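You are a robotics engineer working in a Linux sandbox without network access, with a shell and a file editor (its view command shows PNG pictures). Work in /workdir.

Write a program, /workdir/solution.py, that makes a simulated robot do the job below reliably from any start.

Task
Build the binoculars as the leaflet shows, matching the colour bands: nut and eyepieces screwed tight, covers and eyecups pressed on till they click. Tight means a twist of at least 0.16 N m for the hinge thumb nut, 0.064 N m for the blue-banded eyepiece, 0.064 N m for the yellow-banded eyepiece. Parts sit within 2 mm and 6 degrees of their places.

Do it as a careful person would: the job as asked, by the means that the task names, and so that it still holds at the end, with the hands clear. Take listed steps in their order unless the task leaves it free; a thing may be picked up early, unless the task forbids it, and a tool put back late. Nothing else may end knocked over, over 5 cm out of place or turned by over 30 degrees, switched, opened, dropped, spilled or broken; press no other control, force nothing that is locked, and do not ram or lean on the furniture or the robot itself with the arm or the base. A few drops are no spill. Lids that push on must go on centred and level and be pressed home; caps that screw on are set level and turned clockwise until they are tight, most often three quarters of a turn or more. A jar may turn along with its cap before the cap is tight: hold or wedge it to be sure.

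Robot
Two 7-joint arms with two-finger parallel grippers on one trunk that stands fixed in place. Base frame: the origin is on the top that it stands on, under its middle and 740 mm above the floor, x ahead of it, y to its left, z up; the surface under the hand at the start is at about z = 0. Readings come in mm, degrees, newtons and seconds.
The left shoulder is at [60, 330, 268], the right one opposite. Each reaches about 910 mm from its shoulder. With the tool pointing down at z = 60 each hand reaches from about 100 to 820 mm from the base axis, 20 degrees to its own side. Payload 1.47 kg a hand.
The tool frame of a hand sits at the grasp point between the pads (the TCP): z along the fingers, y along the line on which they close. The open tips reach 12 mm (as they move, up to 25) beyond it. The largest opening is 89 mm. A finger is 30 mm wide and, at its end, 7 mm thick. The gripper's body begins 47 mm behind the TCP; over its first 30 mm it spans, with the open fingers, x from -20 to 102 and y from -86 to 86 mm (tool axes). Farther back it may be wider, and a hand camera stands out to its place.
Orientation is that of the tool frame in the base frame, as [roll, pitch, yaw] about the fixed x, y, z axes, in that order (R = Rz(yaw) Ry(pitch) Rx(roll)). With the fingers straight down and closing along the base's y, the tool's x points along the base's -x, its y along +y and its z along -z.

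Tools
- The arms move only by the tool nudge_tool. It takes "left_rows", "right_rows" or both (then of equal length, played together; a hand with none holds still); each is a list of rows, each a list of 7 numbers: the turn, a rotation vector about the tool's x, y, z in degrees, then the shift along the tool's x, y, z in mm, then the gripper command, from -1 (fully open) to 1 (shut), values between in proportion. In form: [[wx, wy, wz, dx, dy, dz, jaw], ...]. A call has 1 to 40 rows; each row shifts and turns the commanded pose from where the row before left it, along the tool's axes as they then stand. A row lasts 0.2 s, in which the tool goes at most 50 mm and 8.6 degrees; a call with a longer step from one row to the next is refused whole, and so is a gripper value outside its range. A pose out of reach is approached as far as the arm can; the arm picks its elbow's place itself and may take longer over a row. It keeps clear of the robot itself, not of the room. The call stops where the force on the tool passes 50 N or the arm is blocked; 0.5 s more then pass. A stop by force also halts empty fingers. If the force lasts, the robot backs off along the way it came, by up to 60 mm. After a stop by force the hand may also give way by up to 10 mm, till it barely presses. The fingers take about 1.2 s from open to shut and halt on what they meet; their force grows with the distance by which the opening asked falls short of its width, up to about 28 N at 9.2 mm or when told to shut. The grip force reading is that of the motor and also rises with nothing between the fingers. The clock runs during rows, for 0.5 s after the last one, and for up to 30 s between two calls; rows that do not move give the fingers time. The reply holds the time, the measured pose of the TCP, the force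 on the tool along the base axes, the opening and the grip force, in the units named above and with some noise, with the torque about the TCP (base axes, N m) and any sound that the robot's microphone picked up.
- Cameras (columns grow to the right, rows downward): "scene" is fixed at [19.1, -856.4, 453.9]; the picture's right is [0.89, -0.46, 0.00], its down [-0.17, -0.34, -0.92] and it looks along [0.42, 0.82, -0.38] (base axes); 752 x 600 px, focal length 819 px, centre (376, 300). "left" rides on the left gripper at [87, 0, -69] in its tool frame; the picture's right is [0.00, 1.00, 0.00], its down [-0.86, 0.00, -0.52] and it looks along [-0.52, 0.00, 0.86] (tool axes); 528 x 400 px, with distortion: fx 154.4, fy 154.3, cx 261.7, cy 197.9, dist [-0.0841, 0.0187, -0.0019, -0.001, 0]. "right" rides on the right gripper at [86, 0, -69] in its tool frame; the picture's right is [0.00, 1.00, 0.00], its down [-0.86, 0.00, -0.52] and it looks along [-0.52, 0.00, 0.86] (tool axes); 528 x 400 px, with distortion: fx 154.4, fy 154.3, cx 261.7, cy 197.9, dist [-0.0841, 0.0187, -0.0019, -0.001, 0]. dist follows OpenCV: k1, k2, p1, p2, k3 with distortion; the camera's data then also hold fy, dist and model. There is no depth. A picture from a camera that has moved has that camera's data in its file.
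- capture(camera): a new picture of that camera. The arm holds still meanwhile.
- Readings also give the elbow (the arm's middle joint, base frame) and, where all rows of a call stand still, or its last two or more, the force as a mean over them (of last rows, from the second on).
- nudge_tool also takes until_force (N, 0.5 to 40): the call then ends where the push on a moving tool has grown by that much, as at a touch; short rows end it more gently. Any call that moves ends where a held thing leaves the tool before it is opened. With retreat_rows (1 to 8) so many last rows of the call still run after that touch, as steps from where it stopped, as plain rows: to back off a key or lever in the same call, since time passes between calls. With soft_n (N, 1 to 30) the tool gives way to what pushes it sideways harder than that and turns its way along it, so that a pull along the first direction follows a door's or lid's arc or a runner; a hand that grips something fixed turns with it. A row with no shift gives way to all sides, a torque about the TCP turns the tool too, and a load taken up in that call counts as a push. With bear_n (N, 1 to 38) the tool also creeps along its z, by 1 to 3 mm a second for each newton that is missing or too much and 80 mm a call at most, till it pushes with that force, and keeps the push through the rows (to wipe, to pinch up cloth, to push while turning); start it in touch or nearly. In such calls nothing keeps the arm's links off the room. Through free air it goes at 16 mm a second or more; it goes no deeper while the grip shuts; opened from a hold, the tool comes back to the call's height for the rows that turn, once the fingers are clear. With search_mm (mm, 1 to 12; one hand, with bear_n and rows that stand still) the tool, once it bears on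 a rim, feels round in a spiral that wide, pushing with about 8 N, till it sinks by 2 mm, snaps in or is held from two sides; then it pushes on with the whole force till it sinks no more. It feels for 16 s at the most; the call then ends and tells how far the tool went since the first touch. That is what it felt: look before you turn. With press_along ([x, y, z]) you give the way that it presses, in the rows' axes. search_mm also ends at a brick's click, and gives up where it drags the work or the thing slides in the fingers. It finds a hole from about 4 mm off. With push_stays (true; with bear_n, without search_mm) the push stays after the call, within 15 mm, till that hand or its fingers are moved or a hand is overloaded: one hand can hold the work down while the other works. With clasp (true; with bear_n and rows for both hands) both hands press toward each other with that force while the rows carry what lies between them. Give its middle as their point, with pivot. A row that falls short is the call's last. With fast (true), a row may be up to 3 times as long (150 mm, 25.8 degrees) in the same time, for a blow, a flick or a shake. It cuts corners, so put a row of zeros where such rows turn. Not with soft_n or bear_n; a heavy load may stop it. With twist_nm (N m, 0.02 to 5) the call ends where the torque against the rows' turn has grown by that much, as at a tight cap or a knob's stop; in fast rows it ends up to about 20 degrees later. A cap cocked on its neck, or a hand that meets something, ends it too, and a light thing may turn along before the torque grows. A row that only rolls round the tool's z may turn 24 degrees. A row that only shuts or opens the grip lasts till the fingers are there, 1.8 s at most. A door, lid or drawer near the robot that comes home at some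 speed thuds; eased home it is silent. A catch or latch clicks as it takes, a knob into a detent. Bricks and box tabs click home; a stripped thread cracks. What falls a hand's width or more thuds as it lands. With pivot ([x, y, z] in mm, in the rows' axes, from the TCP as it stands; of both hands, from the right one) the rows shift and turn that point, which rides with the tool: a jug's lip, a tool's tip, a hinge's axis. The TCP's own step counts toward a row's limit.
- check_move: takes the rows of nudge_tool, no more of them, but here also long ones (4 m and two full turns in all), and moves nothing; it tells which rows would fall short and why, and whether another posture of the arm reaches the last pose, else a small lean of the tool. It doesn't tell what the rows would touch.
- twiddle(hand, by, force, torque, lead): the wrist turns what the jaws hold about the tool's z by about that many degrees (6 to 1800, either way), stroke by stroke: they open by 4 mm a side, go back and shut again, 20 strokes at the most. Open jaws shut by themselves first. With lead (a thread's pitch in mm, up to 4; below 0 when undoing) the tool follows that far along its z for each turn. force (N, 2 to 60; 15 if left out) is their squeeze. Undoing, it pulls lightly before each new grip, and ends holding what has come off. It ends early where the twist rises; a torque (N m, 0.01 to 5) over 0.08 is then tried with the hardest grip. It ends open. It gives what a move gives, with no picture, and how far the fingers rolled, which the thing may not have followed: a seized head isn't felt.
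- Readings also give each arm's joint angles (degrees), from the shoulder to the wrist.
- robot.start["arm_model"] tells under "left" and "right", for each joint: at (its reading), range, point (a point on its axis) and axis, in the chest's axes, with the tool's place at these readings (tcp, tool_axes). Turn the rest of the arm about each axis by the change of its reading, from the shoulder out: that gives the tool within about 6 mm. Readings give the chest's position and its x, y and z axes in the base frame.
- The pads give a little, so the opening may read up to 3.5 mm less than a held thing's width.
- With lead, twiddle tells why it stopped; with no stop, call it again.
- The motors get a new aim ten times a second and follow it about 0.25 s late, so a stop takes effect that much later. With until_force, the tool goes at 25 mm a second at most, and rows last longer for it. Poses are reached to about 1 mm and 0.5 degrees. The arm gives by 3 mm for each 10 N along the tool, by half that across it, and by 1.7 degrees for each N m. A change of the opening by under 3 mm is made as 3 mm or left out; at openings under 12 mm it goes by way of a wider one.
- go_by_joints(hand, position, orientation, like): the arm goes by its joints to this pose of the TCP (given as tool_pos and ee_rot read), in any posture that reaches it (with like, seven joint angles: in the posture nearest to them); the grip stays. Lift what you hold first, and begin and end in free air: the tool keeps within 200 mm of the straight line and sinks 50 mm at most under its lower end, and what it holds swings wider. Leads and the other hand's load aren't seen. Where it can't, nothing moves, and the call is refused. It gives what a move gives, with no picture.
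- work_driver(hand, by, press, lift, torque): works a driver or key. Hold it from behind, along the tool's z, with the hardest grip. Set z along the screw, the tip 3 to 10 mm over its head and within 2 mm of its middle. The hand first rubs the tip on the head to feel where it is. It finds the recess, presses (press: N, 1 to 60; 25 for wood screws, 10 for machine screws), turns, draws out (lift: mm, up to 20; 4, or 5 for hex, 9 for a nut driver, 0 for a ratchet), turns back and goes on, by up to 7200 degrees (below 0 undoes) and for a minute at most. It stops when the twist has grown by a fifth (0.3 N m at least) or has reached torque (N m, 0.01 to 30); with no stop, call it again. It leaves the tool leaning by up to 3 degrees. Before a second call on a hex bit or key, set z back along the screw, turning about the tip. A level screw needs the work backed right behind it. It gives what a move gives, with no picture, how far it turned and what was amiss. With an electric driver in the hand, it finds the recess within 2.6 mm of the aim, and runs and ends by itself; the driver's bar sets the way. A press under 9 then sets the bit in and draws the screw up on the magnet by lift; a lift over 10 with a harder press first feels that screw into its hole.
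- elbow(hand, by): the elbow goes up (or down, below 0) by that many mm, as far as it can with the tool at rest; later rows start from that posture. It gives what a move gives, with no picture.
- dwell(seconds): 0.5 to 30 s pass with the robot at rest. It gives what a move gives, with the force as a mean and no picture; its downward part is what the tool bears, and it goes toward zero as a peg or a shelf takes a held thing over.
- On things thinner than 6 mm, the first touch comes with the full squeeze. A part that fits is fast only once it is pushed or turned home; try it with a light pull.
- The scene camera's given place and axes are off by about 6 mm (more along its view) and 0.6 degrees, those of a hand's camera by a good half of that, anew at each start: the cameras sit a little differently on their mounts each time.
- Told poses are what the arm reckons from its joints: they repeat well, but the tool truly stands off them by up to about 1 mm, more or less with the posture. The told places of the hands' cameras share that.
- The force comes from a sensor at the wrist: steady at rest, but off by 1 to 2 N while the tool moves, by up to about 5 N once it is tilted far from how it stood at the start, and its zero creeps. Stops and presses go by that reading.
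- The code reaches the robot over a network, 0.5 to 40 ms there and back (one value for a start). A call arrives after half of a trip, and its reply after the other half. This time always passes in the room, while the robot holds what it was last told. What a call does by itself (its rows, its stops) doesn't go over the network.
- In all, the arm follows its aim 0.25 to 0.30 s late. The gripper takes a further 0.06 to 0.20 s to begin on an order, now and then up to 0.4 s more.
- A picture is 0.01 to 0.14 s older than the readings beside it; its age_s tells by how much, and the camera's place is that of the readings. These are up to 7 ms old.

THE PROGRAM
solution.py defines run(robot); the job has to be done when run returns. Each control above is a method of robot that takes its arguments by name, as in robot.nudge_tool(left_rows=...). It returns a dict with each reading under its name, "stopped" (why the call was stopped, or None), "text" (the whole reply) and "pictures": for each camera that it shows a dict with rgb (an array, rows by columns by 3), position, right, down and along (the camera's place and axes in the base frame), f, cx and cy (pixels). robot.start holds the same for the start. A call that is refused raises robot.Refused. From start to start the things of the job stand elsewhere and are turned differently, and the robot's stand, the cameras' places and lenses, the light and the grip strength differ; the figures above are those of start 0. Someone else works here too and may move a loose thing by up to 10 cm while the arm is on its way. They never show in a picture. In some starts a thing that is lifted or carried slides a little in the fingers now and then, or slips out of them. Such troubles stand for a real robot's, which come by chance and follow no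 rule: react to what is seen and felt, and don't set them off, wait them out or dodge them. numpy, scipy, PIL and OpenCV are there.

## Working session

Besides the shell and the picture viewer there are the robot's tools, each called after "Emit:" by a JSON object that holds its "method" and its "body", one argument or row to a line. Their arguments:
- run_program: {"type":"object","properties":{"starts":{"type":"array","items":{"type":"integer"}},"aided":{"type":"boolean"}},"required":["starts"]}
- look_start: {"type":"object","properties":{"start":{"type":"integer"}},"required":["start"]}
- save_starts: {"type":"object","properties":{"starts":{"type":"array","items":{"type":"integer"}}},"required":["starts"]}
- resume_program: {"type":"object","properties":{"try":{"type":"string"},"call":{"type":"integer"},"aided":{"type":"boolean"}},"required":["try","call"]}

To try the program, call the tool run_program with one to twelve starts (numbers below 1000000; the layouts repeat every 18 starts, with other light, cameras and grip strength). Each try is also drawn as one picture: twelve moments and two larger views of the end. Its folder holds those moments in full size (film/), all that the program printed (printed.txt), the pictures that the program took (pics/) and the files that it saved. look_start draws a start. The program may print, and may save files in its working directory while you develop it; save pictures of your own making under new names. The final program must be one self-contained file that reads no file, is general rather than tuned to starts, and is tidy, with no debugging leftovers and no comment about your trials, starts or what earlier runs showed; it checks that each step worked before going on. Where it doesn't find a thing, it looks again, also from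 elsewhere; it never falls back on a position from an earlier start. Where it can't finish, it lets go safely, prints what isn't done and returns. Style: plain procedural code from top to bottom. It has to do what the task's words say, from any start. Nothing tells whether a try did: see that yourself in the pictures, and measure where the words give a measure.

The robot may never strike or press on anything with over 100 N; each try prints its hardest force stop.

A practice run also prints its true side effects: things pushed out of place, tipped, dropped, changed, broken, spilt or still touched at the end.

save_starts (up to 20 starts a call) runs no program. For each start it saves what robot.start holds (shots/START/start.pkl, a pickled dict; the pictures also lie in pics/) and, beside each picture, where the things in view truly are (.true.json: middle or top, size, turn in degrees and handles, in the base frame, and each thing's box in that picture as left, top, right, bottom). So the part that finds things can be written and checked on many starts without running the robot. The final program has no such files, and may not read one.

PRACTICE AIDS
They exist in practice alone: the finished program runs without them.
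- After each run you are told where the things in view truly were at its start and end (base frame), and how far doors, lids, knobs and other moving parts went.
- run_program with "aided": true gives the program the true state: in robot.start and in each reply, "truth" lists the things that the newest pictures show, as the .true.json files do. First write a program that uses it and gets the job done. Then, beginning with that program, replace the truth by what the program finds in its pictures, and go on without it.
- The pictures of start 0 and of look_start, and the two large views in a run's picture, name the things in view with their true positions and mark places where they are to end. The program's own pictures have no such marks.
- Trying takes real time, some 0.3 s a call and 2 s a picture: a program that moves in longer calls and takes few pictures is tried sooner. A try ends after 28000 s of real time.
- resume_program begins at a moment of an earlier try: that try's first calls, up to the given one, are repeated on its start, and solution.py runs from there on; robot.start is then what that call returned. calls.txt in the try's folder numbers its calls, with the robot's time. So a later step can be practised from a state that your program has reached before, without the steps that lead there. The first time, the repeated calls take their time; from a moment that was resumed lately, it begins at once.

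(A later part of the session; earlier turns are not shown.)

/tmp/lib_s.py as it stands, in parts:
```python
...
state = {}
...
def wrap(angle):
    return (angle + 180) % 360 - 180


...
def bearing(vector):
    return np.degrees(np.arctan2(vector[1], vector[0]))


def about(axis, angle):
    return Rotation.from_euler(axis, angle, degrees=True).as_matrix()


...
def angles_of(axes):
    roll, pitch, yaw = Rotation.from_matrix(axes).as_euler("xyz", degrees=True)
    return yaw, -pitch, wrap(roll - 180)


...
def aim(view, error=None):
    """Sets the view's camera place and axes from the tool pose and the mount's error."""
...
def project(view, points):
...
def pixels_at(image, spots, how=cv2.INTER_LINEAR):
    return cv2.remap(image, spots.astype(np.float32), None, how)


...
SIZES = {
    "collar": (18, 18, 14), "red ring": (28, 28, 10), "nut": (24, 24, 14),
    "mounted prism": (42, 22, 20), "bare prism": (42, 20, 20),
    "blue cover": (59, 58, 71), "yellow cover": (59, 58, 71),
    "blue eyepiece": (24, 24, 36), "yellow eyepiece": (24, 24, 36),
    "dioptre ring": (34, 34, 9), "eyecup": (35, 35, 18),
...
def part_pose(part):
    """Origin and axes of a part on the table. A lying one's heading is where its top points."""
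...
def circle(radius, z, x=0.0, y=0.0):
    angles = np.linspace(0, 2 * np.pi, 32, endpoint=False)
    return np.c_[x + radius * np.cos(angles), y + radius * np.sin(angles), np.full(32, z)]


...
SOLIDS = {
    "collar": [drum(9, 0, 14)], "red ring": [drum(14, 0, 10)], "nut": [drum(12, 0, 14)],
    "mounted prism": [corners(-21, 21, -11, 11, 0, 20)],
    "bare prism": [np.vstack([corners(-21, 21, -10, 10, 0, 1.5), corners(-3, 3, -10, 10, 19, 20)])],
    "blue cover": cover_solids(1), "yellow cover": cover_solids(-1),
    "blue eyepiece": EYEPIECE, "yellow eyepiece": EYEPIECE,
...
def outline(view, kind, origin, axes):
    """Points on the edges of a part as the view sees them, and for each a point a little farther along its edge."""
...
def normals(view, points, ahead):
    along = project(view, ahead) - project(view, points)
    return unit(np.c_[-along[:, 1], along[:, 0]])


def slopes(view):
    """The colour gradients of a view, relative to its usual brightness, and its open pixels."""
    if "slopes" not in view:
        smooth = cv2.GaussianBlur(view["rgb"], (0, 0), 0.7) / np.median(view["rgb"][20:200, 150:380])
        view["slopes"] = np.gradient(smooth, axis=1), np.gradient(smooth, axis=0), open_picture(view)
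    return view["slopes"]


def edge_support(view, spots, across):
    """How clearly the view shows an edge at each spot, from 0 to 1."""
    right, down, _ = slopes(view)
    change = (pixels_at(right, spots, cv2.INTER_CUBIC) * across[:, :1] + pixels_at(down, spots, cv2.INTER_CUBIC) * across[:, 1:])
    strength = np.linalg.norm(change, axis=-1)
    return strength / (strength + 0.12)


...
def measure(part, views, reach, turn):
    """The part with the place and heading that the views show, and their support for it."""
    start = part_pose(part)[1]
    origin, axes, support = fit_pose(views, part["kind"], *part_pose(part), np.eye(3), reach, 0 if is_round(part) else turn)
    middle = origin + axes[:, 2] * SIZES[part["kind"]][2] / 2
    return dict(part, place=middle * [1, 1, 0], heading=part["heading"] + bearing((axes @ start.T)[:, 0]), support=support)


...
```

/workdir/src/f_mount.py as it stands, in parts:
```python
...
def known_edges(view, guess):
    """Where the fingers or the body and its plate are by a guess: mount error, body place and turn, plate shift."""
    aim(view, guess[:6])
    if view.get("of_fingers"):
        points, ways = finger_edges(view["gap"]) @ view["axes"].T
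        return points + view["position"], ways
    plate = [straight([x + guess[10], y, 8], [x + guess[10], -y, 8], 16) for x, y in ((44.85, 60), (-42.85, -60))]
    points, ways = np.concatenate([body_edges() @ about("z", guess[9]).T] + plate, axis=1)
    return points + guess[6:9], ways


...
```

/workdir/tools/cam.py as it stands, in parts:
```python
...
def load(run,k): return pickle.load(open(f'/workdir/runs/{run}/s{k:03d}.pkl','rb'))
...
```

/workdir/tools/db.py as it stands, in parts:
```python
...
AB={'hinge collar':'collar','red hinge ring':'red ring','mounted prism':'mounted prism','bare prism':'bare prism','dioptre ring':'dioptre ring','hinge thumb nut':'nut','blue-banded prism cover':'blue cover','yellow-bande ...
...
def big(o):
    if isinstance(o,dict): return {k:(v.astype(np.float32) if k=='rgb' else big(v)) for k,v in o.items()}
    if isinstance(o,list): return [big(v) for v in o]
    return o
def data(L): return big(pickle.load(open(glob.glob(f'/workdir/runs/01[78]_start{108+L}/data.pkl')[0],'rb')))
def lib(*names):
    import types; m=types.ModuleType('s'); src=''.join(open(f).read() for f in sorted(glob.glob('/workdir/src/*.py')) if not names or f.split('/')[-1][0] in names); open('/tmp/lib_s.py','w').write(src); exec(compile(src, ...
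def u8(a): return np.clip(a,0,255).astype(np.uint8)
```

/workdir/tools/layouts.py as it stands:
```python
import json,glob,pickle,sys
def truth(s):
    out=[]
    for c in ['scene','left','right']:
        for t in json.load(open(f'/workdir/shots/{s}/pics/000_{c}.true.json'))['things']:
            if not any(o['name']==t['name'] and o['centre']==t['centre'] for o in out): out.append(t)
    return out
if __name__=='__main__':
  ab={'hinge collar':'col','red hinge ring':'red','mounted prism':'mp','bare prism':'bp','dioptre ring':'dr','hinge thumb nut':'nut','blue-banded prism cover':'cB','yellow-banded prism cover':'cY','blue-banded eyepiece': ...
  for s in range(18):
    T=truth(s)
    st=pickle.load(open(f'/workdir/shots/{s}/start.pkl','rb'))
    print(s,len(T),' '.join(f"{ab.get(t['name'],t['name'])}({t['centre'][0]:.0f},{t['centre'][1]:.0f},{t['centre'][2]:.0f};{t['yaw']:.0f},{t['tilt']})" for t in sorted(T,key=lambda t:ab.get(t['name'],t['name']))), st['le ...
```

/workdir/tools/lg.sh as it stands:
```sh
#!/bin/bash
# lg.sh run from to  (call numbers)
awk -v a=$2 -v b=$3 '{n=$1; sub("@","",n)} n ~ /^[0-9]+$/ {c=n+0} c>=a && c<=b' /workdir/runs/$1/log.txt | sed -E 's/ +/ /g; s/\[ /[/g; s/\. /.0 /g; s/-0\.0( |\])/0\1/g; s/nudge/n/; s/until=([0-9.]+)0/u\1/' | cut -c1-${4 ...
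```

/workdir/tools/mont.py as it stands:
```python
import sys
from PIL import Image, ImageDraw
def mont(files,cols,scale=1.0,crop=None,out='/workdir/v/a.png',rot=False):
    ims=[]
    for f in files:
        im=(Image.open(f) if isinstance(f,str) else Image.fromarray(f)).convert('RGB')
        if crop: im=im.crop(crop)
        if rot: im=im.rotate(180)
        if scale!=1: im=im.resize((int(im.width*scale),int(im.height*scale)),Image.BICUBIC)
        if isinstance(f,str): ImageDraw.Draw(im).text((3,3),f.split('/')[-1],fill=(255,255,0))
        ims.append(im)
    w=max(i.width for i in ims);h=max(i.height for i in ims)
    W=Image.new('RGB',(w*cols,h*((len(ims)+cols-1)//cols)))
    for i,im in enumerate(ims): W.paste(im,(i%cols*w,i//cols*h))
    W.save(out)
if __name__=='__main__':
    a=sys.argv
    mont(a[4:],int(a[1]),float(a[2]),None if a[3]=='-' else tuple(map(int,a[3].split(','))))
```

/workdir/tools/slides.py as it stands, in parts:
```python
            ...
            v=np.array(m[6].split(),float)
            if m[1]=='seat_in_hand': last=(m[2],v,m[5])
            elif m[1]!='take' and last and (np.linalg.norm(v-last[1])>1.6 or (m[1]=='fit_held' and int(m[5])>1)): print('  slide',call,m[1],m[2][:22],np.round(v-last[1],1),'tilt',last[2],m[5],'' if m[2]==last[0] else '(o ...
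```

```bash
cd /workdir; cat > tools/vw.py <<'E'
from db import *; import cv2
s=lib()
def views(pat,tags=None,kind=''):
    for f in sorted(glob.glob(f'/workdir/runs/{pat}/view*.pkl')):
        idx=f.rsplit('/',1)[0]+'/index.pk'
        if idx not in IDX:
            try: IDX[idx]=pickle.load(open(idx,'rb'))
            except Exception:
                IDX[idx]={}
                for g in glob.glob(idx[:-8]+'view*.pkl'):
                    v=pickle.load(open(g,'rb')); IDX[idx][g]=(v['tag'],v['grip']['part']['kind'] if v['grip'] else '')
                pickle.dump(IDX[idx],open(idx,'wb'))
        t,k=IDX[idx][f]
        if (tags is None or t in tags) and kind in k:
            v=big(pickle.load(open(f,'rb'))); v['name']=f.split('/')[-2].split('start')[1]+':'+f[-8:-4]; yield v
IDX={}
def true_of(v):
    g=v['grip']; k=g['part']['kind']; ref=v['position']+15*v['axes'][:,2] if v['tag']!='take' else g['part']['place']
    T=[t for t in v['truth'] or [] if AB.get(t['name'])==k]
    return min(T,key=lambda t:np.linalg.norm(t['centre']-ref)) if T else None
def believed(v):
    g=v['grip']
    if 'held' in g: return v['position']+v['axes']@g['held'][0],v['axes']@g['held'][1]
    return s.part_pose(g['part'])
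def crop(v,poses,kind,half=36,Z=5,cols=((0,255,0),(255,0,0),(0,120,255)),text=''):
    c=s.project(v,poses[0][0]+poses[0][1][:,2]*s.SIZES[kind][2]/2).round().astype(int); im=cv2.copyMakeBorder(u8(v['rgb']*150/np.median(v['rgb'][20:200,150:380])),100,100,100,100,0)[c[1]+100-half:c[1]+100+half,c[0]+100-half:c[0]+100+half]
    im=cv2.resize(im,None,fx=Z,fy=Z,interpolation=cv2.INTER_CUBIC)
    for (o,a),col in zip(poses,cols):
        if col:
            for p in (s.project(v,s.outline(v,kind,o,a)[0])-c+half+.5)*Z-.5: cv2.circle(im,tuple(p.round().astype(int).tolist()),1,col,-1)
    cv2.putText(im,v['name']+' '+text,(2,12),0,.42,(255,255,0),1); return im
E
cat > /tmp/t.py <<'E'
import sys; sys.path.insert(0,'/workdir/tools')
from vw import *
ims=[]
for kind in('mounted','bare'):
  for st in(0,6):
    V=list(views(f'029_start{st}',None,kind)); i=[k for k,v in enumerate(V) if v['tag']=='fit_held'][0]
    for v in V[i-3:i+1]:
        t=true_of(v); k=v['grip']['part']['kind']; ims.append(crop(v,[(np.array(t['centre'])-[0,0,10],s.about('z',t['yaw']))],k,Z=4))
mont(ims,4,1)
E
python3 /tmp/t.py
```

```text
(no output)
```

View /workdir/v/a.png

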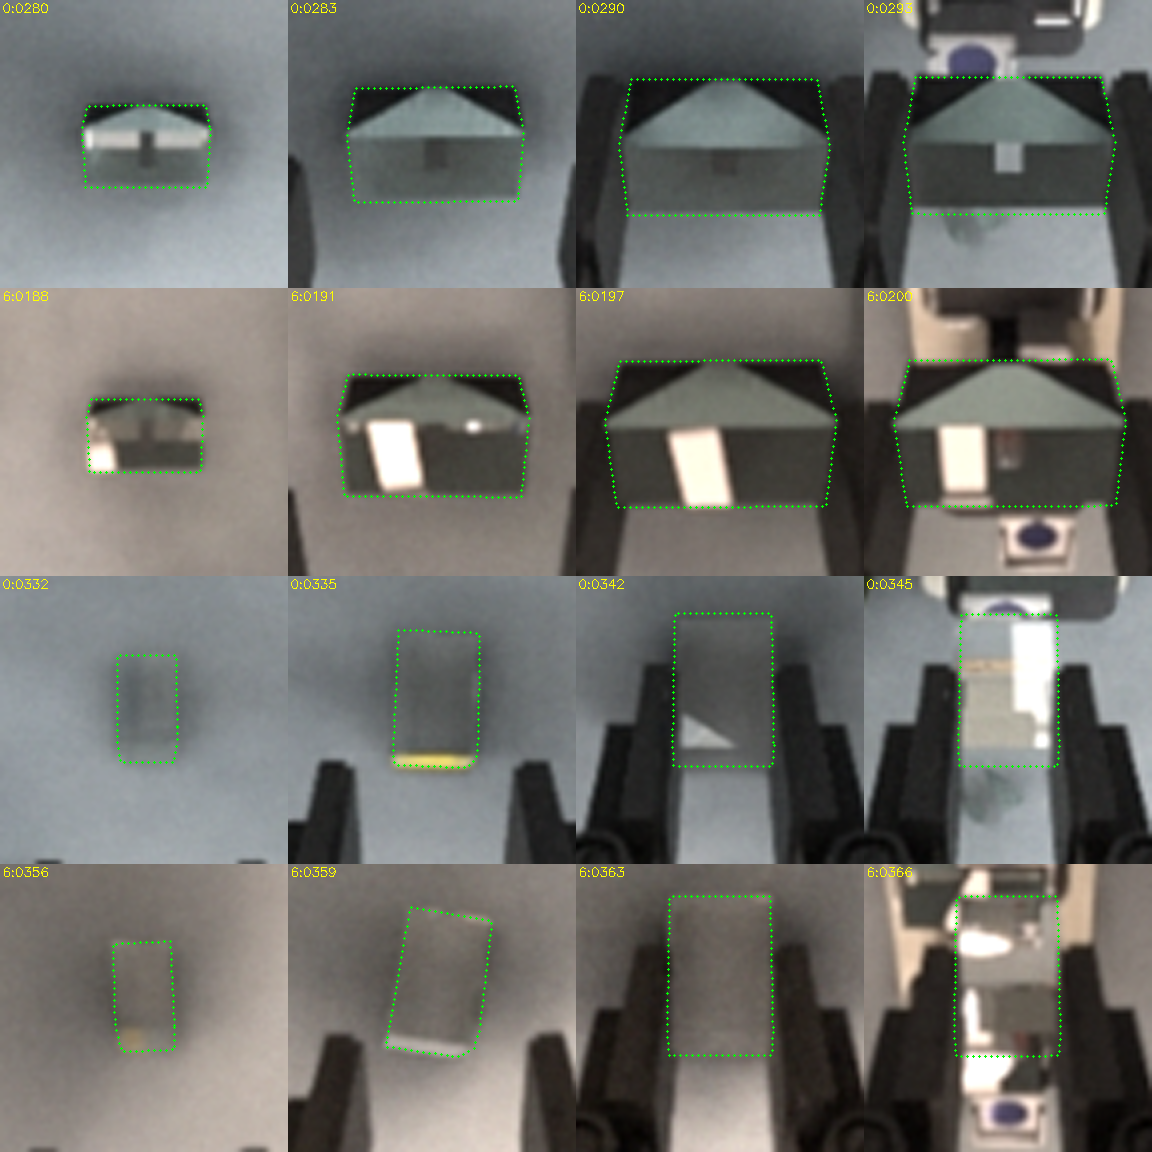

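```bash
cd /workdir; cat > /tmp/t.py <<'E'
import sys; sys.path.insert(0,'/workdir/tools')
from vw import *
X,g=pickle.load(open('/workdir/v/cal3.pkl','rb')); C=[]
for L in range(18):
    d=data(L); s.state['mount']=d['mount']; s.state['mount_error']={h:X[L,h][:6] for h in s.SIDE}
    for k,x,y,a in TRUTH[L]:
        if k!='bare prism': continue
        for v in d['views']+d['cal']['left']+d['cal']['right']:
            s.aim(v); p=np.array([x,y,0.]); r=v['eye']-p; dist=np.linalg.norm(r); uv=s.project(v,p)
            if dist<290 and 20<uv[1]<235 and 30<uv[0]<500 and (p-v['eye'])@v['frame'][2]>.6*dist:
                az=abs(s.wrap(2*(s.bearing(r)-a)))/2; el=np.degrees(np.arccos(r[2]/dist)); v['name']=str(L)
                im=crop(v,[(p,s.about('z',a))],k,half=22,Z=4,cols=(None,),text=f'az{az:.0f} el{el:.0f}').astype(float); im[16:]=(im[16:]-im[16:].mean())*2+128; C.append((el,az,u8(im)))
print(len(C)); ims=[]
for lo,hi in((0,17),(17,28),(28,38),(38,60)):
    c=sorted([c for c in C if lo<=c[0]<hi],key=lambda c:c[1]); ims+=[c[i][2] for i in np.linspace(0,len(c)-1,7).astype(int)]
mont(ims,7,1)
E
python3 /tmp/t.py
```

```text
119
```

View /workdir/v/a.png

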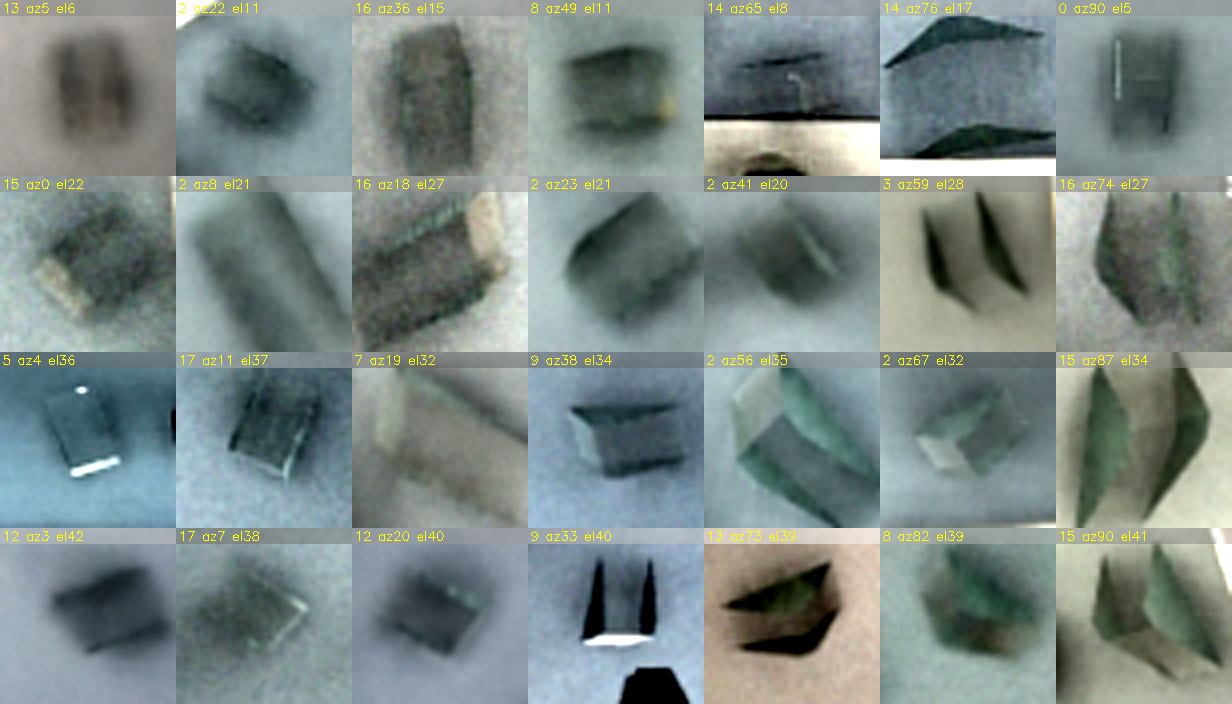

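```bash
cd /workdir; cat > /tmp/t.py <<'E'
import sys; sys.path.insert(0,'/workdir/tools')
from vw import *
X,g=pickle.load(open('/workdir/v/cal3.pkl','rb')); C=[]
for L in range(18):
    d=data(L); s.state['mount']=d['mount']; s.state['mount_error']={h:X[L,h][:6] for h in s.SIDE}
    for k,x,y,a in TRUTH[L]:
        if k!='bare prism': continue
        for v in d['views']+d['cal']['left']+d['cal']['right']:
            s.aim(v); p=np.array([x,y,0.]); r=v['eye']-p; dist=np.linalg.norm(r); uv=s.project(v,p)
            if dist<260 and 20<uv[1]<235 and 30<uv[0]<500 and (p-v['eye'])@v['frame'][2]>.6*dist:
                az=abs(s.wrap(2*(s.bearing(r)-a)))/2; el=np.degrees(np.arccos(r[2]/dist)); v['name']=str(L)
                if az>50 and el>18: C.append((v,p,a))
print(len(C)); s.SOLIDS['bare prism']=[]
def model(L,w,h,t,f): s.SOLIDS['bare prism']=[np.array([[-L,y,0],[-L,y,f],[-t,y,h],[t,y,h],[L,y,f],[L,y,0]],float) for y in(w,-w)]
def ev(*m):
    model(*m); R=[s.measure(dict(kind='bare prism',place=p,heading=a,lying=False),[v],3,4) for v,p,a in C]; return np.mean([r['support'] for r in R]),R
for m in[(21,10,20,3,1.5),(21,10,20,1,1),(21,10,20,2,1),(21,10,20,3,.3),(21,10,20,1,.1),(20,10,20,2,1.5),(21,9.5,20,2,1),(21,10.5,20,2,1),(21,10,19,2,1),(21,10,20,2,2.5),(22,10,20,2,.1)]:
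    e,R=ev(*m); print(m,round(e,3),np.std([(r['place']-p)@s.about('z',a) for r,(v,p,a) in zip(R,C)],0),np.std([r['heading']-a for r,(v,p,a) in zip(R,C)]).round(1))
e,R=ev(21,10,20,2,1)
mont([crop(v,[s.part_pose(r)],'bare prism',half=24,Z=5,text='%.2f'%r['support']) for r,(v,p,a) in list(zip(R,C))[:15]],5,1)
E
python3 /tmp/t.py
cat > /tmp/t2.py <<'E'
import sys; sys.path.insert(0,'/workdir/tools')
from vw import *
ref=None; R={}
def prof(v,k,ds):
    o,a=believed(v); out=[]
    P,A=s.outline(v,k,o,a); n=s.normals(v,P,A); uv=np.array([s.project(v,P+d*v['axes'][:,2]) for d in ds]); ok=s.pixels_at(s.slopes(v)[2],uv).min(0)>1
    return s.edge_support(v,uv[:,ok],n[ok]).mean(1) if ok.sum()>3 else ds*0
ds=np.arange(-3,9.01,.25)
for v in views('029_*',('seat_in_hand','fit_held')):
    k=v['grip']['part']['kind']; t=true_of(v)
    if v['tag']=='seat_in_hand': ref=v; rt=t; continue
    if not t or not rt or t['tilt']>20: continue
    ref['grip']=v['grip']; a,b=prof(ref,k,ds),prof(v,k,ds); d=((t['centre']-v['position'])@v['axes']-(rt['centre']-ref['position'])@ref['axes'])
    R.setdefault(k.split()[-1] if 'ri' not in k else k,[]).append(f"{d[2]:.0f}:{ds[a.argmax()]:.1f}/{ds[b.argmax()]:.1f}")
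for k in R: print(k,*R[k])
E
python3 /tmp/t2.py
```

```text
26
(21, 10, 20, 3, 1.5) 0.436 [0.64 0.58 0.  ] 0.8
(21, 10, 20, 1, 1) 0.429 [0.79 0.86 0.  ] 1.2
(21, 10, 20, 2, 1) 0.432 [0.68 0.75 0.  ] 1.1
(21, 10, 20, 3, 0.3) 0.427 [0.66 0.76 0.  ] 1.1
(21, 10, 20, 1, 0.1) 0.421 [0.93 1.08 0.  ] 1.5
(20, 10, 20, 2, 1.5) 0.435 [0.65 0.82 0.  ] 1.1
(21, 9.5, 20, 2, 1) 0.407 [0.75 0.68 0.  ] 1.6
(21, 10.5, 20, 2, 1) 0.44 [0.59 0.81 0.  ] 0.7
(21, 10, 19, 2, 1) 0.43 [0.77 0.89 0.  ] 1.1
(21, 10, 20, 2, 2.5) 0.438 [0.62 0.59 0.  ] 0.7
(22, 10, 20, 2, 0.1) 0.423 [0.72 0.77 0.  ] 1.2
collar -0:0.5/0.2 0:0.0/0.0 0:0.2/0.2 0:-0.5/-0.2 0:0.0/0.0 -1:-0.8/-0.5
red ring 0:-0.5/-0.5 0:0.2/0.0 0:-0.2/-0.2 -0:0.5/0.2 -0:-0.2/0.0 -0:0.2/0.0
nut 0:1.0/1.0 0:2.0/1.8 -0:0.0/-1.0 -0:0.5/-0.2 1:0.8/-3.0 1:1.2/1.5
mounted prism -1:0.0/0.0 -0:-1.0/-0.8 -0:-1.8/-2.0 -0:-1.5/-1.5 -0:-0.5/-0.8 0:-0.8/-2.0 0:-1.2/-0.5 -0:0.2/-0.8 0:0.2/0.5 1:0.0/0.0 -0:-0.2/-1.2 2:-0.5/-1.2 0:0.2/-2.5
bare prism 1:-0.8/7.8 0:-0.8/8.5 -1:4.2/9.0 -0:3.0/-0.8 -1:-1.2/8.0 0:1.0/8.2 0:1.5/9.0 -0:-2.2/7.8 0:-0.2/8.5 1:2.2/3.2 -0:-3.0/0.5 -0:0.8/5.8 0:1.8/6.8 0:-1.0/1.2
cover 1:-1.8/-2.5 1:-2.2/-3.0 6:-2.5/4.5 1:7.8/-2.0 1:-2.8/-2.2 0:-2.8/-3.0 0:6.0/-2.5 -0:-2.8/-3.0 0:-3.0/-3.0
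eyepiece -0:0.2/0.0 -0:1.0/0.5 3:0.2/2.2 0:0.8/0.5
```

View /workdir/v/a.png

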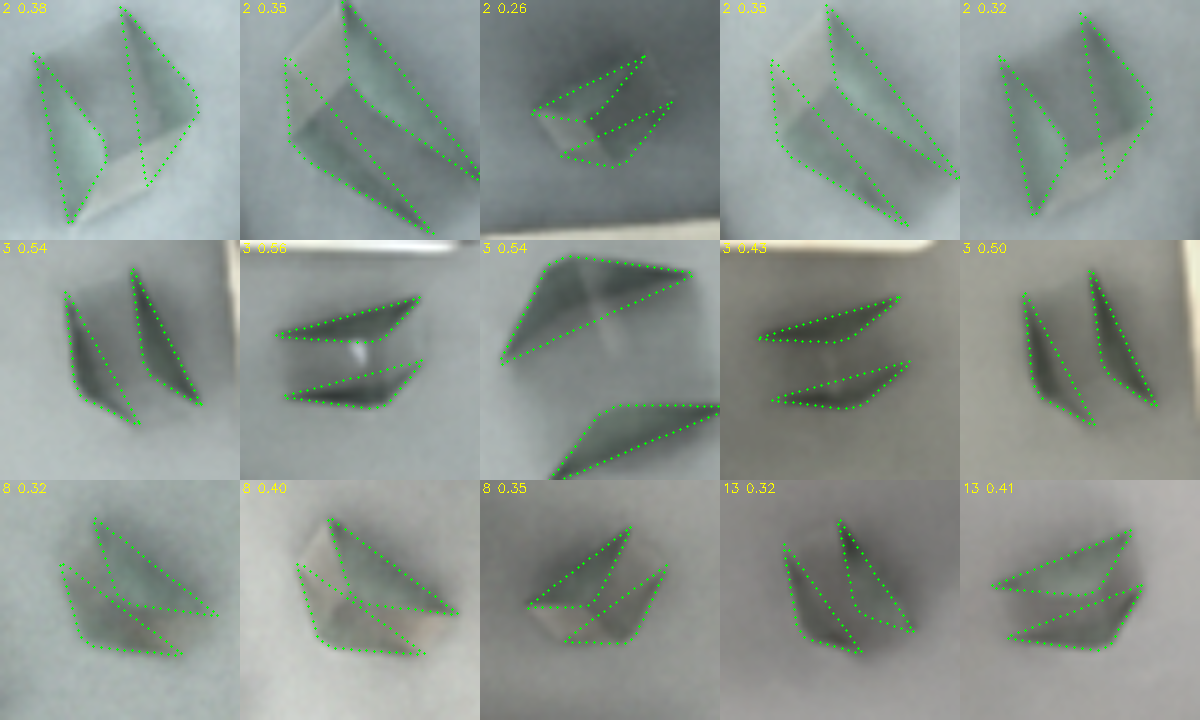

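```bash
cd /workdir; F='s/M \[[^]]*\]//'; (tools/lg.sh 029_start6 660 672 ; echo ...; tools/lg.sh 029_start6 952 970 | grep -v ' n2 '; echo ...; tools/lg.sh 029_start6 1000 1006; echo; tools/lg.sh 029_start0 520 545) | sed "$F" | sed 's/STOP stopped in row \([0-9]*\) ([a-z]* hand): the force on the tool.*/touch\1/' | cut -c1-150; grep -h 'heard' runs/029_*/log.txt | sed 's/.*heard/heard/' | sort | uniq -c; tools/lg.sh 029_start0 628 650 | cut -c1-130 | grep -v truth
```

```text
@671 918s put_down <right move blue cover [77.9 176.0 ] 236 spec[90 -15 0 30 0] c2.8 held[8.3 -35.5 21.4]> [0.0 46.0 59.2] -> False cpu3
 672 922s r n1 [75.8 177.4 52.0 ] [-34.4 -14.8 -0.1] F [0.1 -0.2 0.2]  gap 88.7 
...
@953 1292s push left 18 -> False cpu0
 954 1294s l n1 [266.8 46.6 101.3] [90.2 0.1 0.1] F [-0.5 -0.4 -0.2]  gap 70.7 
 955 1296s l n5 [265.9 47.8 147.8] [90.2 0 0.1] F [-0.4 -0.3 -0.2]  gap 70.7 
 956 1298s l n9 [265.8 46.5 162.9] [40.9 0 0.1] F [-0.5 -0.4 -0.1]  gap 70.7 
 957 1299s l n1 [265.8 46.5 162.9] [40.9 0 0.1] F [-0.3 -0.4 -0.2]  gap 36.9 
 958 1300s l n1 [265.7 47.8 156.7] [40.9 0 0.1] F [-0.4 -0.5 -0.1]  gap 36.9 
 959 1301s l n1 [265.7 47.8 156.6] [40.9 0 0.1] F [-0.3 -0.5 -0.2]  gap 36.9 
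 960 1302s l n1 [266.1 46.3 157.8] [40.9 0.2 -0.3] F [-0.3 -0.1 -0.2]  gap 36.9 
 961 1302s l n1 [265.1 46.9 156.4] [41.4 0 0.1] F [-0.3 -0.2 -0.1]  gap 36.9 
 962 1304s l n8 u4.0 [265.8 47.7 141.6] [40.9 0 0.1] F [-0.4 -0.3 0.1]  gap 36.9 
 963 1307s l n9 u2.5 [266.2 47.3 134.6] [40.9 0 0.1] F [-0.4 -0.3 0.3]  gap 37.2 touch9
@963 1307s touch_top left [265.8 47.2 112.9] (41.00 221.00) 37 -> -2.48 cpu0
@968 1313s push left 38 -> True cpu0
 969 1314s l n3 [265.2 48.9 162.6] [40.9 -0.1 0.0 ] F [-0.5 -0.2 -0.2]  gap 32.9 STOP stopped in row 3 (left hand): the held thing left the tool; the 
@969 1314s fasten <left seat blue cover [399.0 -79.4] -10 spec[90 0 0 21 0] c0.4 held[0.1 0.0 42.2]> [0.0 46.0 59.2] 0.01 -> True cpu0
@969 1314s fit_held <left seat blue cover [399.0 -79.4] -10 spec[90 0 0 21 0] c0.4 held[0.1 0.0 42.2]> [0.0 46.0 59.2] 104 -> True cpu0
@969 1314s do_step blue cover [0.0 46.0 59.2] 104 -> True cpu57
@970 1314s choose_grip yellow cover [0.0 -46.0 59.2] [0] -> <left stand yellow cover [194.3 -289.6] 80 spec[0 -30 0 13 -3] c0.9> cpu0
...
 1000 1368s l n3 [167.9 -184.9 57.1] [151.4 59.8 0.1] F [-1.1 0.4 -0.7]  gap 58.9 
 1001 1371s l n8 [169.0 -198.7 99.6] [-169.6 59.8 -0.3] F [-0.7 0.8 -0.4]  gap 58.9 
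 1002 1374s l n15 u4.0 [170.0 -198.6 43.9] [-168.5 59.8 -0.4] F [-1.1 1.3 0.8]  gap 58.9 touch15
 1004 1376s l n3 [169.9 -198.4 56.2] [-168.6 59.8 -0.4] F [-0.8 0.9 -0.4]  gap 58.9 
 1005 1377s l n5 [248.9 -216.5 99.3] [-162.1 60.2 0.3] F [-0.7 0.7 0.2]  gap 35.3 STOP stopped in row 5 (left hand): the held thing left the tool; the
@1005 1377s put_down <left stand yellow cover [193.3 -291.0 ] 83 spec[0 -30 0 13 -3] c0.9 held[-22.8 0.0 24.2]> [0.0 -46.0 59.2] -> False cpu2
 1006 1379s l n1 [249.1 -216.6 99.1] [-162.1 60.2 0.3] F [-0.7 0.8 0.1]  gap 88.7 

 520 845s r n1 [315.3 -3.9 150.2] [90.1 0 -0.1] F [-0.5 0.4 0.6]  gap 59.1 
 521 845s r n1 [315.8 -3.2 150.0 ] [90.1 0 -0.1] F [-0.2 0.6 0.5]  gap 59.1 
 522 854s r n40 u2.5 [316.2 -3.2 110.3] [90.1 0.1 -0.1] F [-0.2 0.7 0.1]  gap 59.1 
 523 856s r n12 u2.5 [316.2 -3.4 102.2] [90.1 0 -0.1] F [-0.1 0.6 1.2]  gap 59.1 touch10
@523 856s feel_in <right seat blue cover [239.4 159.5] -20 spec[90 0 0 21 0] c0.4 held[-0.3 0.2 43.2]> [315.8 -3.6 102.1] [90.0 0 0.] 44.80 -> True cp
 524 858s r n2 [316.3 -3.1 102.1] [90.1 0 -0.1] F [-0.3 -0.2 5.0 ]  gap 59.1 
 525 858s r n2 [316.6 -3.0 101.9] [90.2 0 0.0 ] F [-1.2 -2.6 9.6]  gap 59.1 
 526 859s r n2 [316.5 -3.0 101.9] [90.2 0.1 -0.1] F [-0.7 -2.3 13.3]  gap 59.1 
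 527 860s r n2 [316.5 -3.0 101.8] [90.2 0 -0.1] F [-0.9 -3.0 15.4]  gap 59.1 
 528 861s r n2 [316.5 -2.9 101.7] [90.2 0 -0.2] F [-1.7 -4.9 19.8]  gap 59.1 
@528 861s push right 18 -> False cpu0
 529 863s r n1 [316.6 -3.1 102.0 ] [90.1 0 -0.1] F [0.0 0.6 0.5]  gap 70.8 
 530 865s r n5 [316.1 -3.8 147.7] [90.1 0.1 -0.1] F [-0.3 0.7 0.3]  gap 70.8 
 531 867s r n9 [316.8 -3.6 161.7] [41.0 -0.2 -0.2] F [-0.1 0.8 0.5]  gap 70.8 
 532 868s r n1 [316.8 -3.6 161.7] [41.1 -0.2 -0.2] F [0.0 0.7 0.4]  gap 36.7 
 533 869s r n1 [315.0 -4.1 157.3] [41.1 -0.2 -0.2] F [0.1 0.3 1.0 ]  gap 36.7 
 534 870s r n1 [316.5 -3.8 156.6] [41.1 0.3 0.0 ] F [0.0 0.3 0.9]  gap 36.7 
 535 871s r n1 [316.6 -3.9 157.8] [40.5 0.1 0.5] F [-0.3 0.5 0.7]  gap 36.7 
 536 872s r n1 [315.9 -4.5 156.4] [41.1 -0.2 -0.2] F [-0.3 0.7 0.8]  gap 36.7 
 537 874s r n8 u4.0 [315.9 -3.0 141.6] [41.1 -0.2 -0.2] F [0.0 0.8 0.7]  gap 36.7 
 538 876s r n9 u2.5 [315.5 -3.9 134.7] [41.1 0.2 0.0 ] F [-0.5 0.5 1.2]  gap 36.7 touch9
@538 876s touch_top right [316.0 -3.9 112.9] (41.00 221.00) 37 -> -2.36 cpu0
 539 877s r n2 [315.5 -3.8 134.5] [41.1 0.2 0.0 ] F [-0.8 -0.9 5.0 ]  gap 36.7 
 540 878s r n2 [315.6 -3.5 134.3] [41.1 0.2 0.0 ] F [-1.6 -2.4 9.5]  gap 37.2 
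 541 879s r n2 [315.5 -3.6 134.2] [41.1 0.3 0.0 ] F [-1.1 -1.8 11.1]  gap 37.5 
 542 880s r n2 [315.4 -3.4 134.1] [41.1 0.3 -0.1] F [-1.6 -2.9 15.4]  gap 38.1 
 543 882s r n2 [315.9 -3.9 133.2] [41.0 0.1 0.0 ] F [-2.1 -4.8 18.6]  gap 34.4 heard: snap
@543 882s push right 38 -> True cpu0
 544 883s r n3 [315.4 -5.1 169.8] [41.0 0.3 0.2] F [-0.3 0.5 0.6]  gap 36.4 
@544 883s fasten <right seat blue cover [239.4 159.5] -20 spec[90 0 0 21 0] c0.4 held[-0.3 0.2 43.2]> [0.0 46.0 59.2] 0.01 -> True cpu0
@544 883s fit_held <right seat blue cover [239.4 159.5] -20 spec[90 0 0 21 0] c0.4 held[-0.3 0.2 43.2]> [0.0 46.0 59.2] 104 -> True cpu0
@544 883s do_step blue cover [0.0 46.0 59.2] 104 -> True cpu3
@545 883s choose_grip yellow cover [0.0 -46.0 59.2] [0] -> <right stand yellow cover [276.2 -362.9] 16 spec[0 -30 0 13 -3] c0.3> cpu0
      7 heard: snap
@628 1008s take <right seat blue eyepiece [220.8 140.2] -19 spec[210 0 0 22 0] c0.4 held[-0.2 0.1 46.8]> -> True cpu0
 629 1009s r n3 [220.5 139.3 58.2] [-169.1 0.1 0.1] F [-0.1 0.4 0.3] M [-0.06, -0.01, 0.01] gap 23.5 
 630 1012s r n11 [304.8 -13.8 200.4] [-162.6 0 -0.1] F [-0.1 0.7 0.6] M [-0.11, -0.02, 0.02] gap 23.5 
 632 1014s r n6 u4.0 [304.9 -13.4 178.4] [-162.6 0 -0.1] F [-0.4 -0.1 0.6] M [0.01, -0.06, 0.02] gap 23.5 
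 633 1015s r n1 [304.7 -14.3 178.3] [-163.1 -0.4 0.2] F [0.0 0.2 0.6] M [-0.03, 0.01, 0.02] gap 23.5 
 634 1018s r n13 u2.5 [304.8 -13.7 169.5] [-162.6 0 0.2] F [-0.4 0.6 1.4] M [-0.18, -0.11, 0.01] gap 23.5 STOP stopped in row 12 (
@634 1018s feel_in <right seat blue eyepiece [220.8 140.2] -19 spec[210 0 0 22 0] c0.4 held[-0.2 0.1 46.8]> [304.8 -14.0 169.5] [-
 635 1022s r n20 twist=0.03 [304.9 -14.2 167.7] [130.6 0.2 0.1] F [-0.5 0.2 0.4] M [-0.06, 0.02, 0.0] gap 23.5 STOP stopped in row
 636 1022s r n1 [304.9 -14.2 167.7] [128.7 0.2 0.1] F [-0.3 0.2 0.3] M [-0.07, -0.04, 0.03] gap 23.5 
 637 1023s r n1 [304.9 -14.2 167.6] [126.4 0.2 0.1] F [-0.1 0.4 0.3] M [-0.03, 0.02, 0.03] gap 23.5 
 638 1024s r n1 [304.9 -14.2 167.6] [124.5 0.2 0.1] F [-0.3 0.2 0.5] M [0.02, 0.01, 0.02] gap 23.5 
 639 1025s r n1 [304.9 -14.2 167.5] [122.8 0.2 0.1] F [-0.3 0.3 0.8] M [-0.04, -0.02, 0.02] gap 23.5 
 640 1025s r n1 [304.9 -14.2 167.5] [120.6 0.2 0.1] F [0.0 0.2 0.6] M [-0.06, -0.02, 0.02] gap 23.5 
 641 1026s r n1 [304.9 -14.2 167.4] [118.6 0.2 0.1] F [-0.2 0.1 0.9] M [-0.04, -0.02, 0.03] gap 23.5 
 642 1027s r n1 [304.9 -14.2 167.4] [116.6 0.2 0.1] F [0.0 0.1 1.1] M [-0.03, 0.0, 0.03] gap 23.5 
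 643 1028s r n1 [304.8 -14.2 167.3] [114.7 0.2 0.1] F [0.1 0.2 0.8] M [-0.02, 0.01, 0.02] gap 23.5 
 644 1028s r n1 [304.8 -14.2 167.3] [112.5 0.2 0.1] F [0.0 1.1 -2.4] M [-0.06, -0.02, 0.03] gap 23.5 
 645 1029s r n1 [304.9 -14.3 167.3] [110.6 0.2 0.0 ] F [0.0 0.7 -2.8] M [-0.05, -0.05, 0.03] gap 23.5 
 646 1031s r n7 twist=0.03 [305.2 -13.6 166.3] [68.5 0.1 0.2] F [-0.1 0.5 -2.6] M [0.0, -0.07, 0.03] gap 23.5 
 647 1032s r n1 [305.4 -13.6 167.2] [68.5 0.1 0.2] F [-0.6 0.4 0.7] M [-0.07, -0.08, 0.01] gap 32.5 
 648 1035s r n13 [305.7 -13.8 167.5] [-13.3 -0.1 0.2] F [-0.6 0.4 1.0 ] M [-0.05, -0.09, 0.01] gap 32.5 
 649 1036s r n1 [304.4 -13.9 165.8] [-13.6 -0.1 0.1] F [-0.1 0.5 0.4] M [-0.08, -0.02, 0.02] gap 32.5 
 650 1037s r n1 [304.5 -13.6 166.7] [-13.1 -0.2 -0.3] F [-0.3 0.2 0.8] M [-0.03, -0.04, 0.01] gap 32.5 
```

```bash
cd /workdir; python3 - <<'E'
import re,glob
for d in sorted(glob.glob('/workdir/runs/029_*')):
    L=open(d+'/log.txt').read().split('\n')
    for i,l in enumerate(L):
        if 'screw_tight' in l:
            out=[]
            for m in L[i-7:i]:
                r=re.search(r'(nudge\d+).*?\[\s*\S+\s+\S+\s+(\S+?)\s*\] \[\s*(\S+).*F \[\s*\S+\s+\S+\s+(\S+?)\s*\] M \[.*, (\S+)\]',m)
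                if r: out.append(f"{r[1][5:]}{'S' if 'STOP' in m else ''} z{r[2]} h{r[3]} F{r[4]} M{r[5]}")
            t=[x for x in L[i:i+14] if 'touch_top' in x]
            print(d[-1],l.split()[5],'|'.join(out[-5:]),l.split('->')[1][:6],t and t[0].split('->')[1][:6])
E
tools/lg.sh 029_start6 990 1003 | cut -c1-150
```

```text
0 nut 1 z127.3 h42.1 F0.6 M0.2|1 z127.3 h39.9 F0.6 M0.22|18S z127.3 h37.1 F-0.1 M-0.04|1 z127.3 h35.4 F-0.1 M0.13|1 z127.3 h33.6 F0.2 M0.24  True   -0.16
0 blue 1 z156.7 h-126.9 F1. M0.05|1 z156.7 h-128.8 F1. M0.06|1 z156.6 h-130.9 F0.6 M0.07|1 z156.6 h-132.8 F0.6 M0.09|1 z157. h-134.7 F0.4 M0.11  True   -0.05
1 nut 1 z130.4 h-140.5 F0.2 M0.1|1 z130.3 h-142.3 F0. M0.11|1 z130.3 h-144.4 F0.4 M0.17|1 z130.3 h-146.3 F0.3 M0.17|1 z130.3 h-148.2 F0.4 M0.26  True   -0.07
2 nut 23S z129.3 h-20.3 F0.3 M-0.09|1 z129.3 h-21.9 F0.3 M0.12|1 z129.3 h-23.8 F0.5 M0.14|1 z129.3 h-25.8 F0.7 M0.17|1 z129.3 h-27.6 F0.4 M0.22  True   0.16 
4 nut 1 z129.1 h-135.6 F0.1 M0.07|1 z129.1 h-137.3 F0. M0.13|1 z129.1 h-139.4 F0.2 M0.14|1 z129.1 h-141.2 F0.3 M0.18|1 z129.1 h-143.1 F0.1 M0.22  True   0.44 
4 blue 9S z156.2 h-145.6 F0.5 M-0.01|1 z155.9 h-147.4 F0.6 M0.11|1 z155.8 h-149.4 F0.6 M0.1|1 z155.8 h-151.3 F3. M0.12|1 z155.7 h-153.3 F3. M0.13  True   0.04 
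5 nut 1 z129.2 h147.5 F0.3 M0.08|1 z129.2 h145.5 F0.2 M0.12|1 z129.2 h143.7 F0.1 M0.15|1 z129.2 h141.8 F0.2 M0.2|1 z129.2 h139.8 F0.4 M0.22  True   0.35 
5 blue 1 z159.8 h-76.5 F0.3 M0.03|36S z158.7 h-133.3 F0.1 M-0.07|1 z158.6 h-134.9 F0.3 M0.07|1 z158.6 h-136.8 F0.2 M0.08|1 z158.7 h-139. F0.3 M0.1  True   -0.05
6 nut 1 z128.3 h-19.8 F0.5 M0.13|1 z128.3 h-21.9 F0. M0.17|1 z128.3 h-23.7 F0.1 M0.17|1 z128.2 h-25.5 F0.2 M0.19|1 z128.2 h-27.7 F0.2 M0.21  True   0.18 
 990 1349s l n3 [209.7 -197.8 55.7] [-165.1 60.2 0 ] F [-0.8 0.6 -0.6] M [-0.02, 0.0, 0.17] gap 58.9 
 991 1351s l n4 [208.5 -217.7 100.6] [-165.6 59.7 0.1] F [-0.7 0.8 -0.5] M [-0.02, -0.02, 0.17] gap 58.9 
 992 1355s l n15 u4.0 [208.6 -217.5 43.8] [-165.6 59.7 0 ] F [-0.5 0.6 0.4] M [-0.01, -0.01, 0.14] gap 58.9 STOP stopped in row 15 (left hand): the fo
 994 1356s l n3 [209.1 -217.0 55.7] [-165.7 59.7 0.1] F [-0.9 1.0 -0.6] M [-0.04, -0.01, 0.2] gap 58.9 
 995 1359s l n16 [234.1 -217.8 129.3] [-97.4 60.8 0.6] F [-0.6 0.4 -0.5] M [-0.01, -0.08, 0.19] gap 58.9 STOP stopped in row 13 (left hand): the arm w
 997 1363s l n18 [167.7 -184.9 100.3] [151.4 59.8 0.0 ] F [-0.8 0.2 -0.6] M [0.03, -0.01, -0.04] gap 58.9 
 998 1367s l n15 u4.0 [167.6 -185.2 44.4] [151.5 59.8 0.0 ] F [-1.1 0.5 0.1] M [0.0, -0.01, -0.02] gap 58.9 STOP stopped in row 15 (left hand): the fo
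 1000 1368s l n3 [167.9 -184.9 57.1] [151.4 59.8 0.1] F [-1.1 0.4 -0.7] M [0.01, -0.01, -0.03] gap 58.9 
 1001 1371s l n8 [169.0 -198.7 99.6] [-169.6 59.8 -0.3] F [-0.7 0.8 -0.4] M [-0.02, -0.02, 0.17] gap 58.9 
 1002 1374s l n15 u4.0 [170.0 -198.6 43.9] [-168.5 59.8 -0.4] F [-1.1 1.3 0.8] M [-0.02, -0.1, 0.2] gap 58.9 STOP stopped in row 15 (left hand): the f
```

```bash
cd /workdir; cat > /tmp/t.py <<'E'
import sys; sys.path.insert(0,'/workdir/tools')
from vw import *
E={};ims={}
for v in views('029_*',('seat_in_hand',)):
    g=v['grip']; p=g['part']; t=true_of(v); k=p['kind']
    if not t or (t['tilt']>20 and not p['lying']): continue
    e=(p['place']-t['centre'])@s.about('z',s.angles_of(v['axes'])[0]); key=(k.split()[-1] if 'ri' not in k else k)+' lying'*p['lying']
    E.setdefault(key,[]).append([e[0],e[1],p['support']])
    if len(ims.setdefault(key,[]))<3 and key.split()[0] in('nut','cover','eyepiece'):
        g.pop('held',0); f=glob.glob(f"/workdir/runs/029_start{v['name'].split(':')[0]}/view*.pkl"); f=[x for x in sorted(f) if x[-8:-4]<v['name'][-4:]][-1]; w=big(pickle.load(open(f,'rb'))); w['name']=v['name']
        big_='cover' in k; ims[key].append(crop(w,[s.part_pose(p)],k,half=60 if big_ else 30,Z=2 if big_ else 4))
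for k,e in E.items(): e=np.array(e); print(k,len(e),'mean',e.mean(0),'sd',e.std(0),'minsup',e[:,2].min().round(2))
mont([i for k in ims for i in ims[k]],5,1)
E
python3 /tmp/t.py; grep -h SHORT runs/029_start6/log.txt | cut -c1-130 | head -3;  grep -h SHORT runs/029_*/log.txt | sed -E 's/.*\(row [0-9]+: //; s/;.*//' | sort | uniq -c
```

```text
collar 6 mean [-0.37 -0.05  0.66] sd [0.55 0.59 0.07] minsup 0.57
red ring 6 mean [-0.15  0.18  0.62] sd [0.56 0.5  0.02] minsup 0.59
nut 6 mean [1.29 0.32 0.48] sd [0.4  0.62 0.03] minsup 0.44
mounted prism 16 mean [ 0.6  -0.28  0.51] sd [0.56 0.79 0.06] minsup 0.41
bare prism 17 mean [-2.63  0.02  0.28] sd [3.63 0.81 0.03] minsup 0.23
cover lying 18 mean [ 2.13 -0.44  0.52] sd [4.46 1.56 0.07] minsup 0.34
cover 9 mean [-0.06 -0.33  0.59] sd [0.4  0.63 0.05] minsup 0.47
eyepiece lying 17 mean [-0.08 -0.03  0.67] sd [0.39 0.47 0.04] minsup 0.63
eyepiece 24 mean [-0.25 -0.17  0.62] sd [0.54 0.56 0.05] minsup 0.54
      SHORT right row 16, 17, 18 (row 16: the arm would meet the other arm; short by 26.0 mm and 1.0 degrees; no clear posture rea
      SHORT right row 15, 16, 17, 18 (row 15: the arm would meet the other arm; short by 12.0 mm and 2.0 degrees; no clear posture
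      SHORT right row 16, 17, 18 (row 16: the arm would meet the other arm; short by 26.0 mm and 1.0 degrees; no clear posture rea
      2 joint 5 at its end (1 is at the shoulder)
      9 joint 5, 6 at its end (1 is at the shoulder)
      1 joint 6 at its end (1 is at the shoulder)
      5 joint 6, 7 at its end (1 is at the shoulder)
      7 the arm is stretched
    157 the arm would meet the other arm
      9 the arm would meet the robot's body
```

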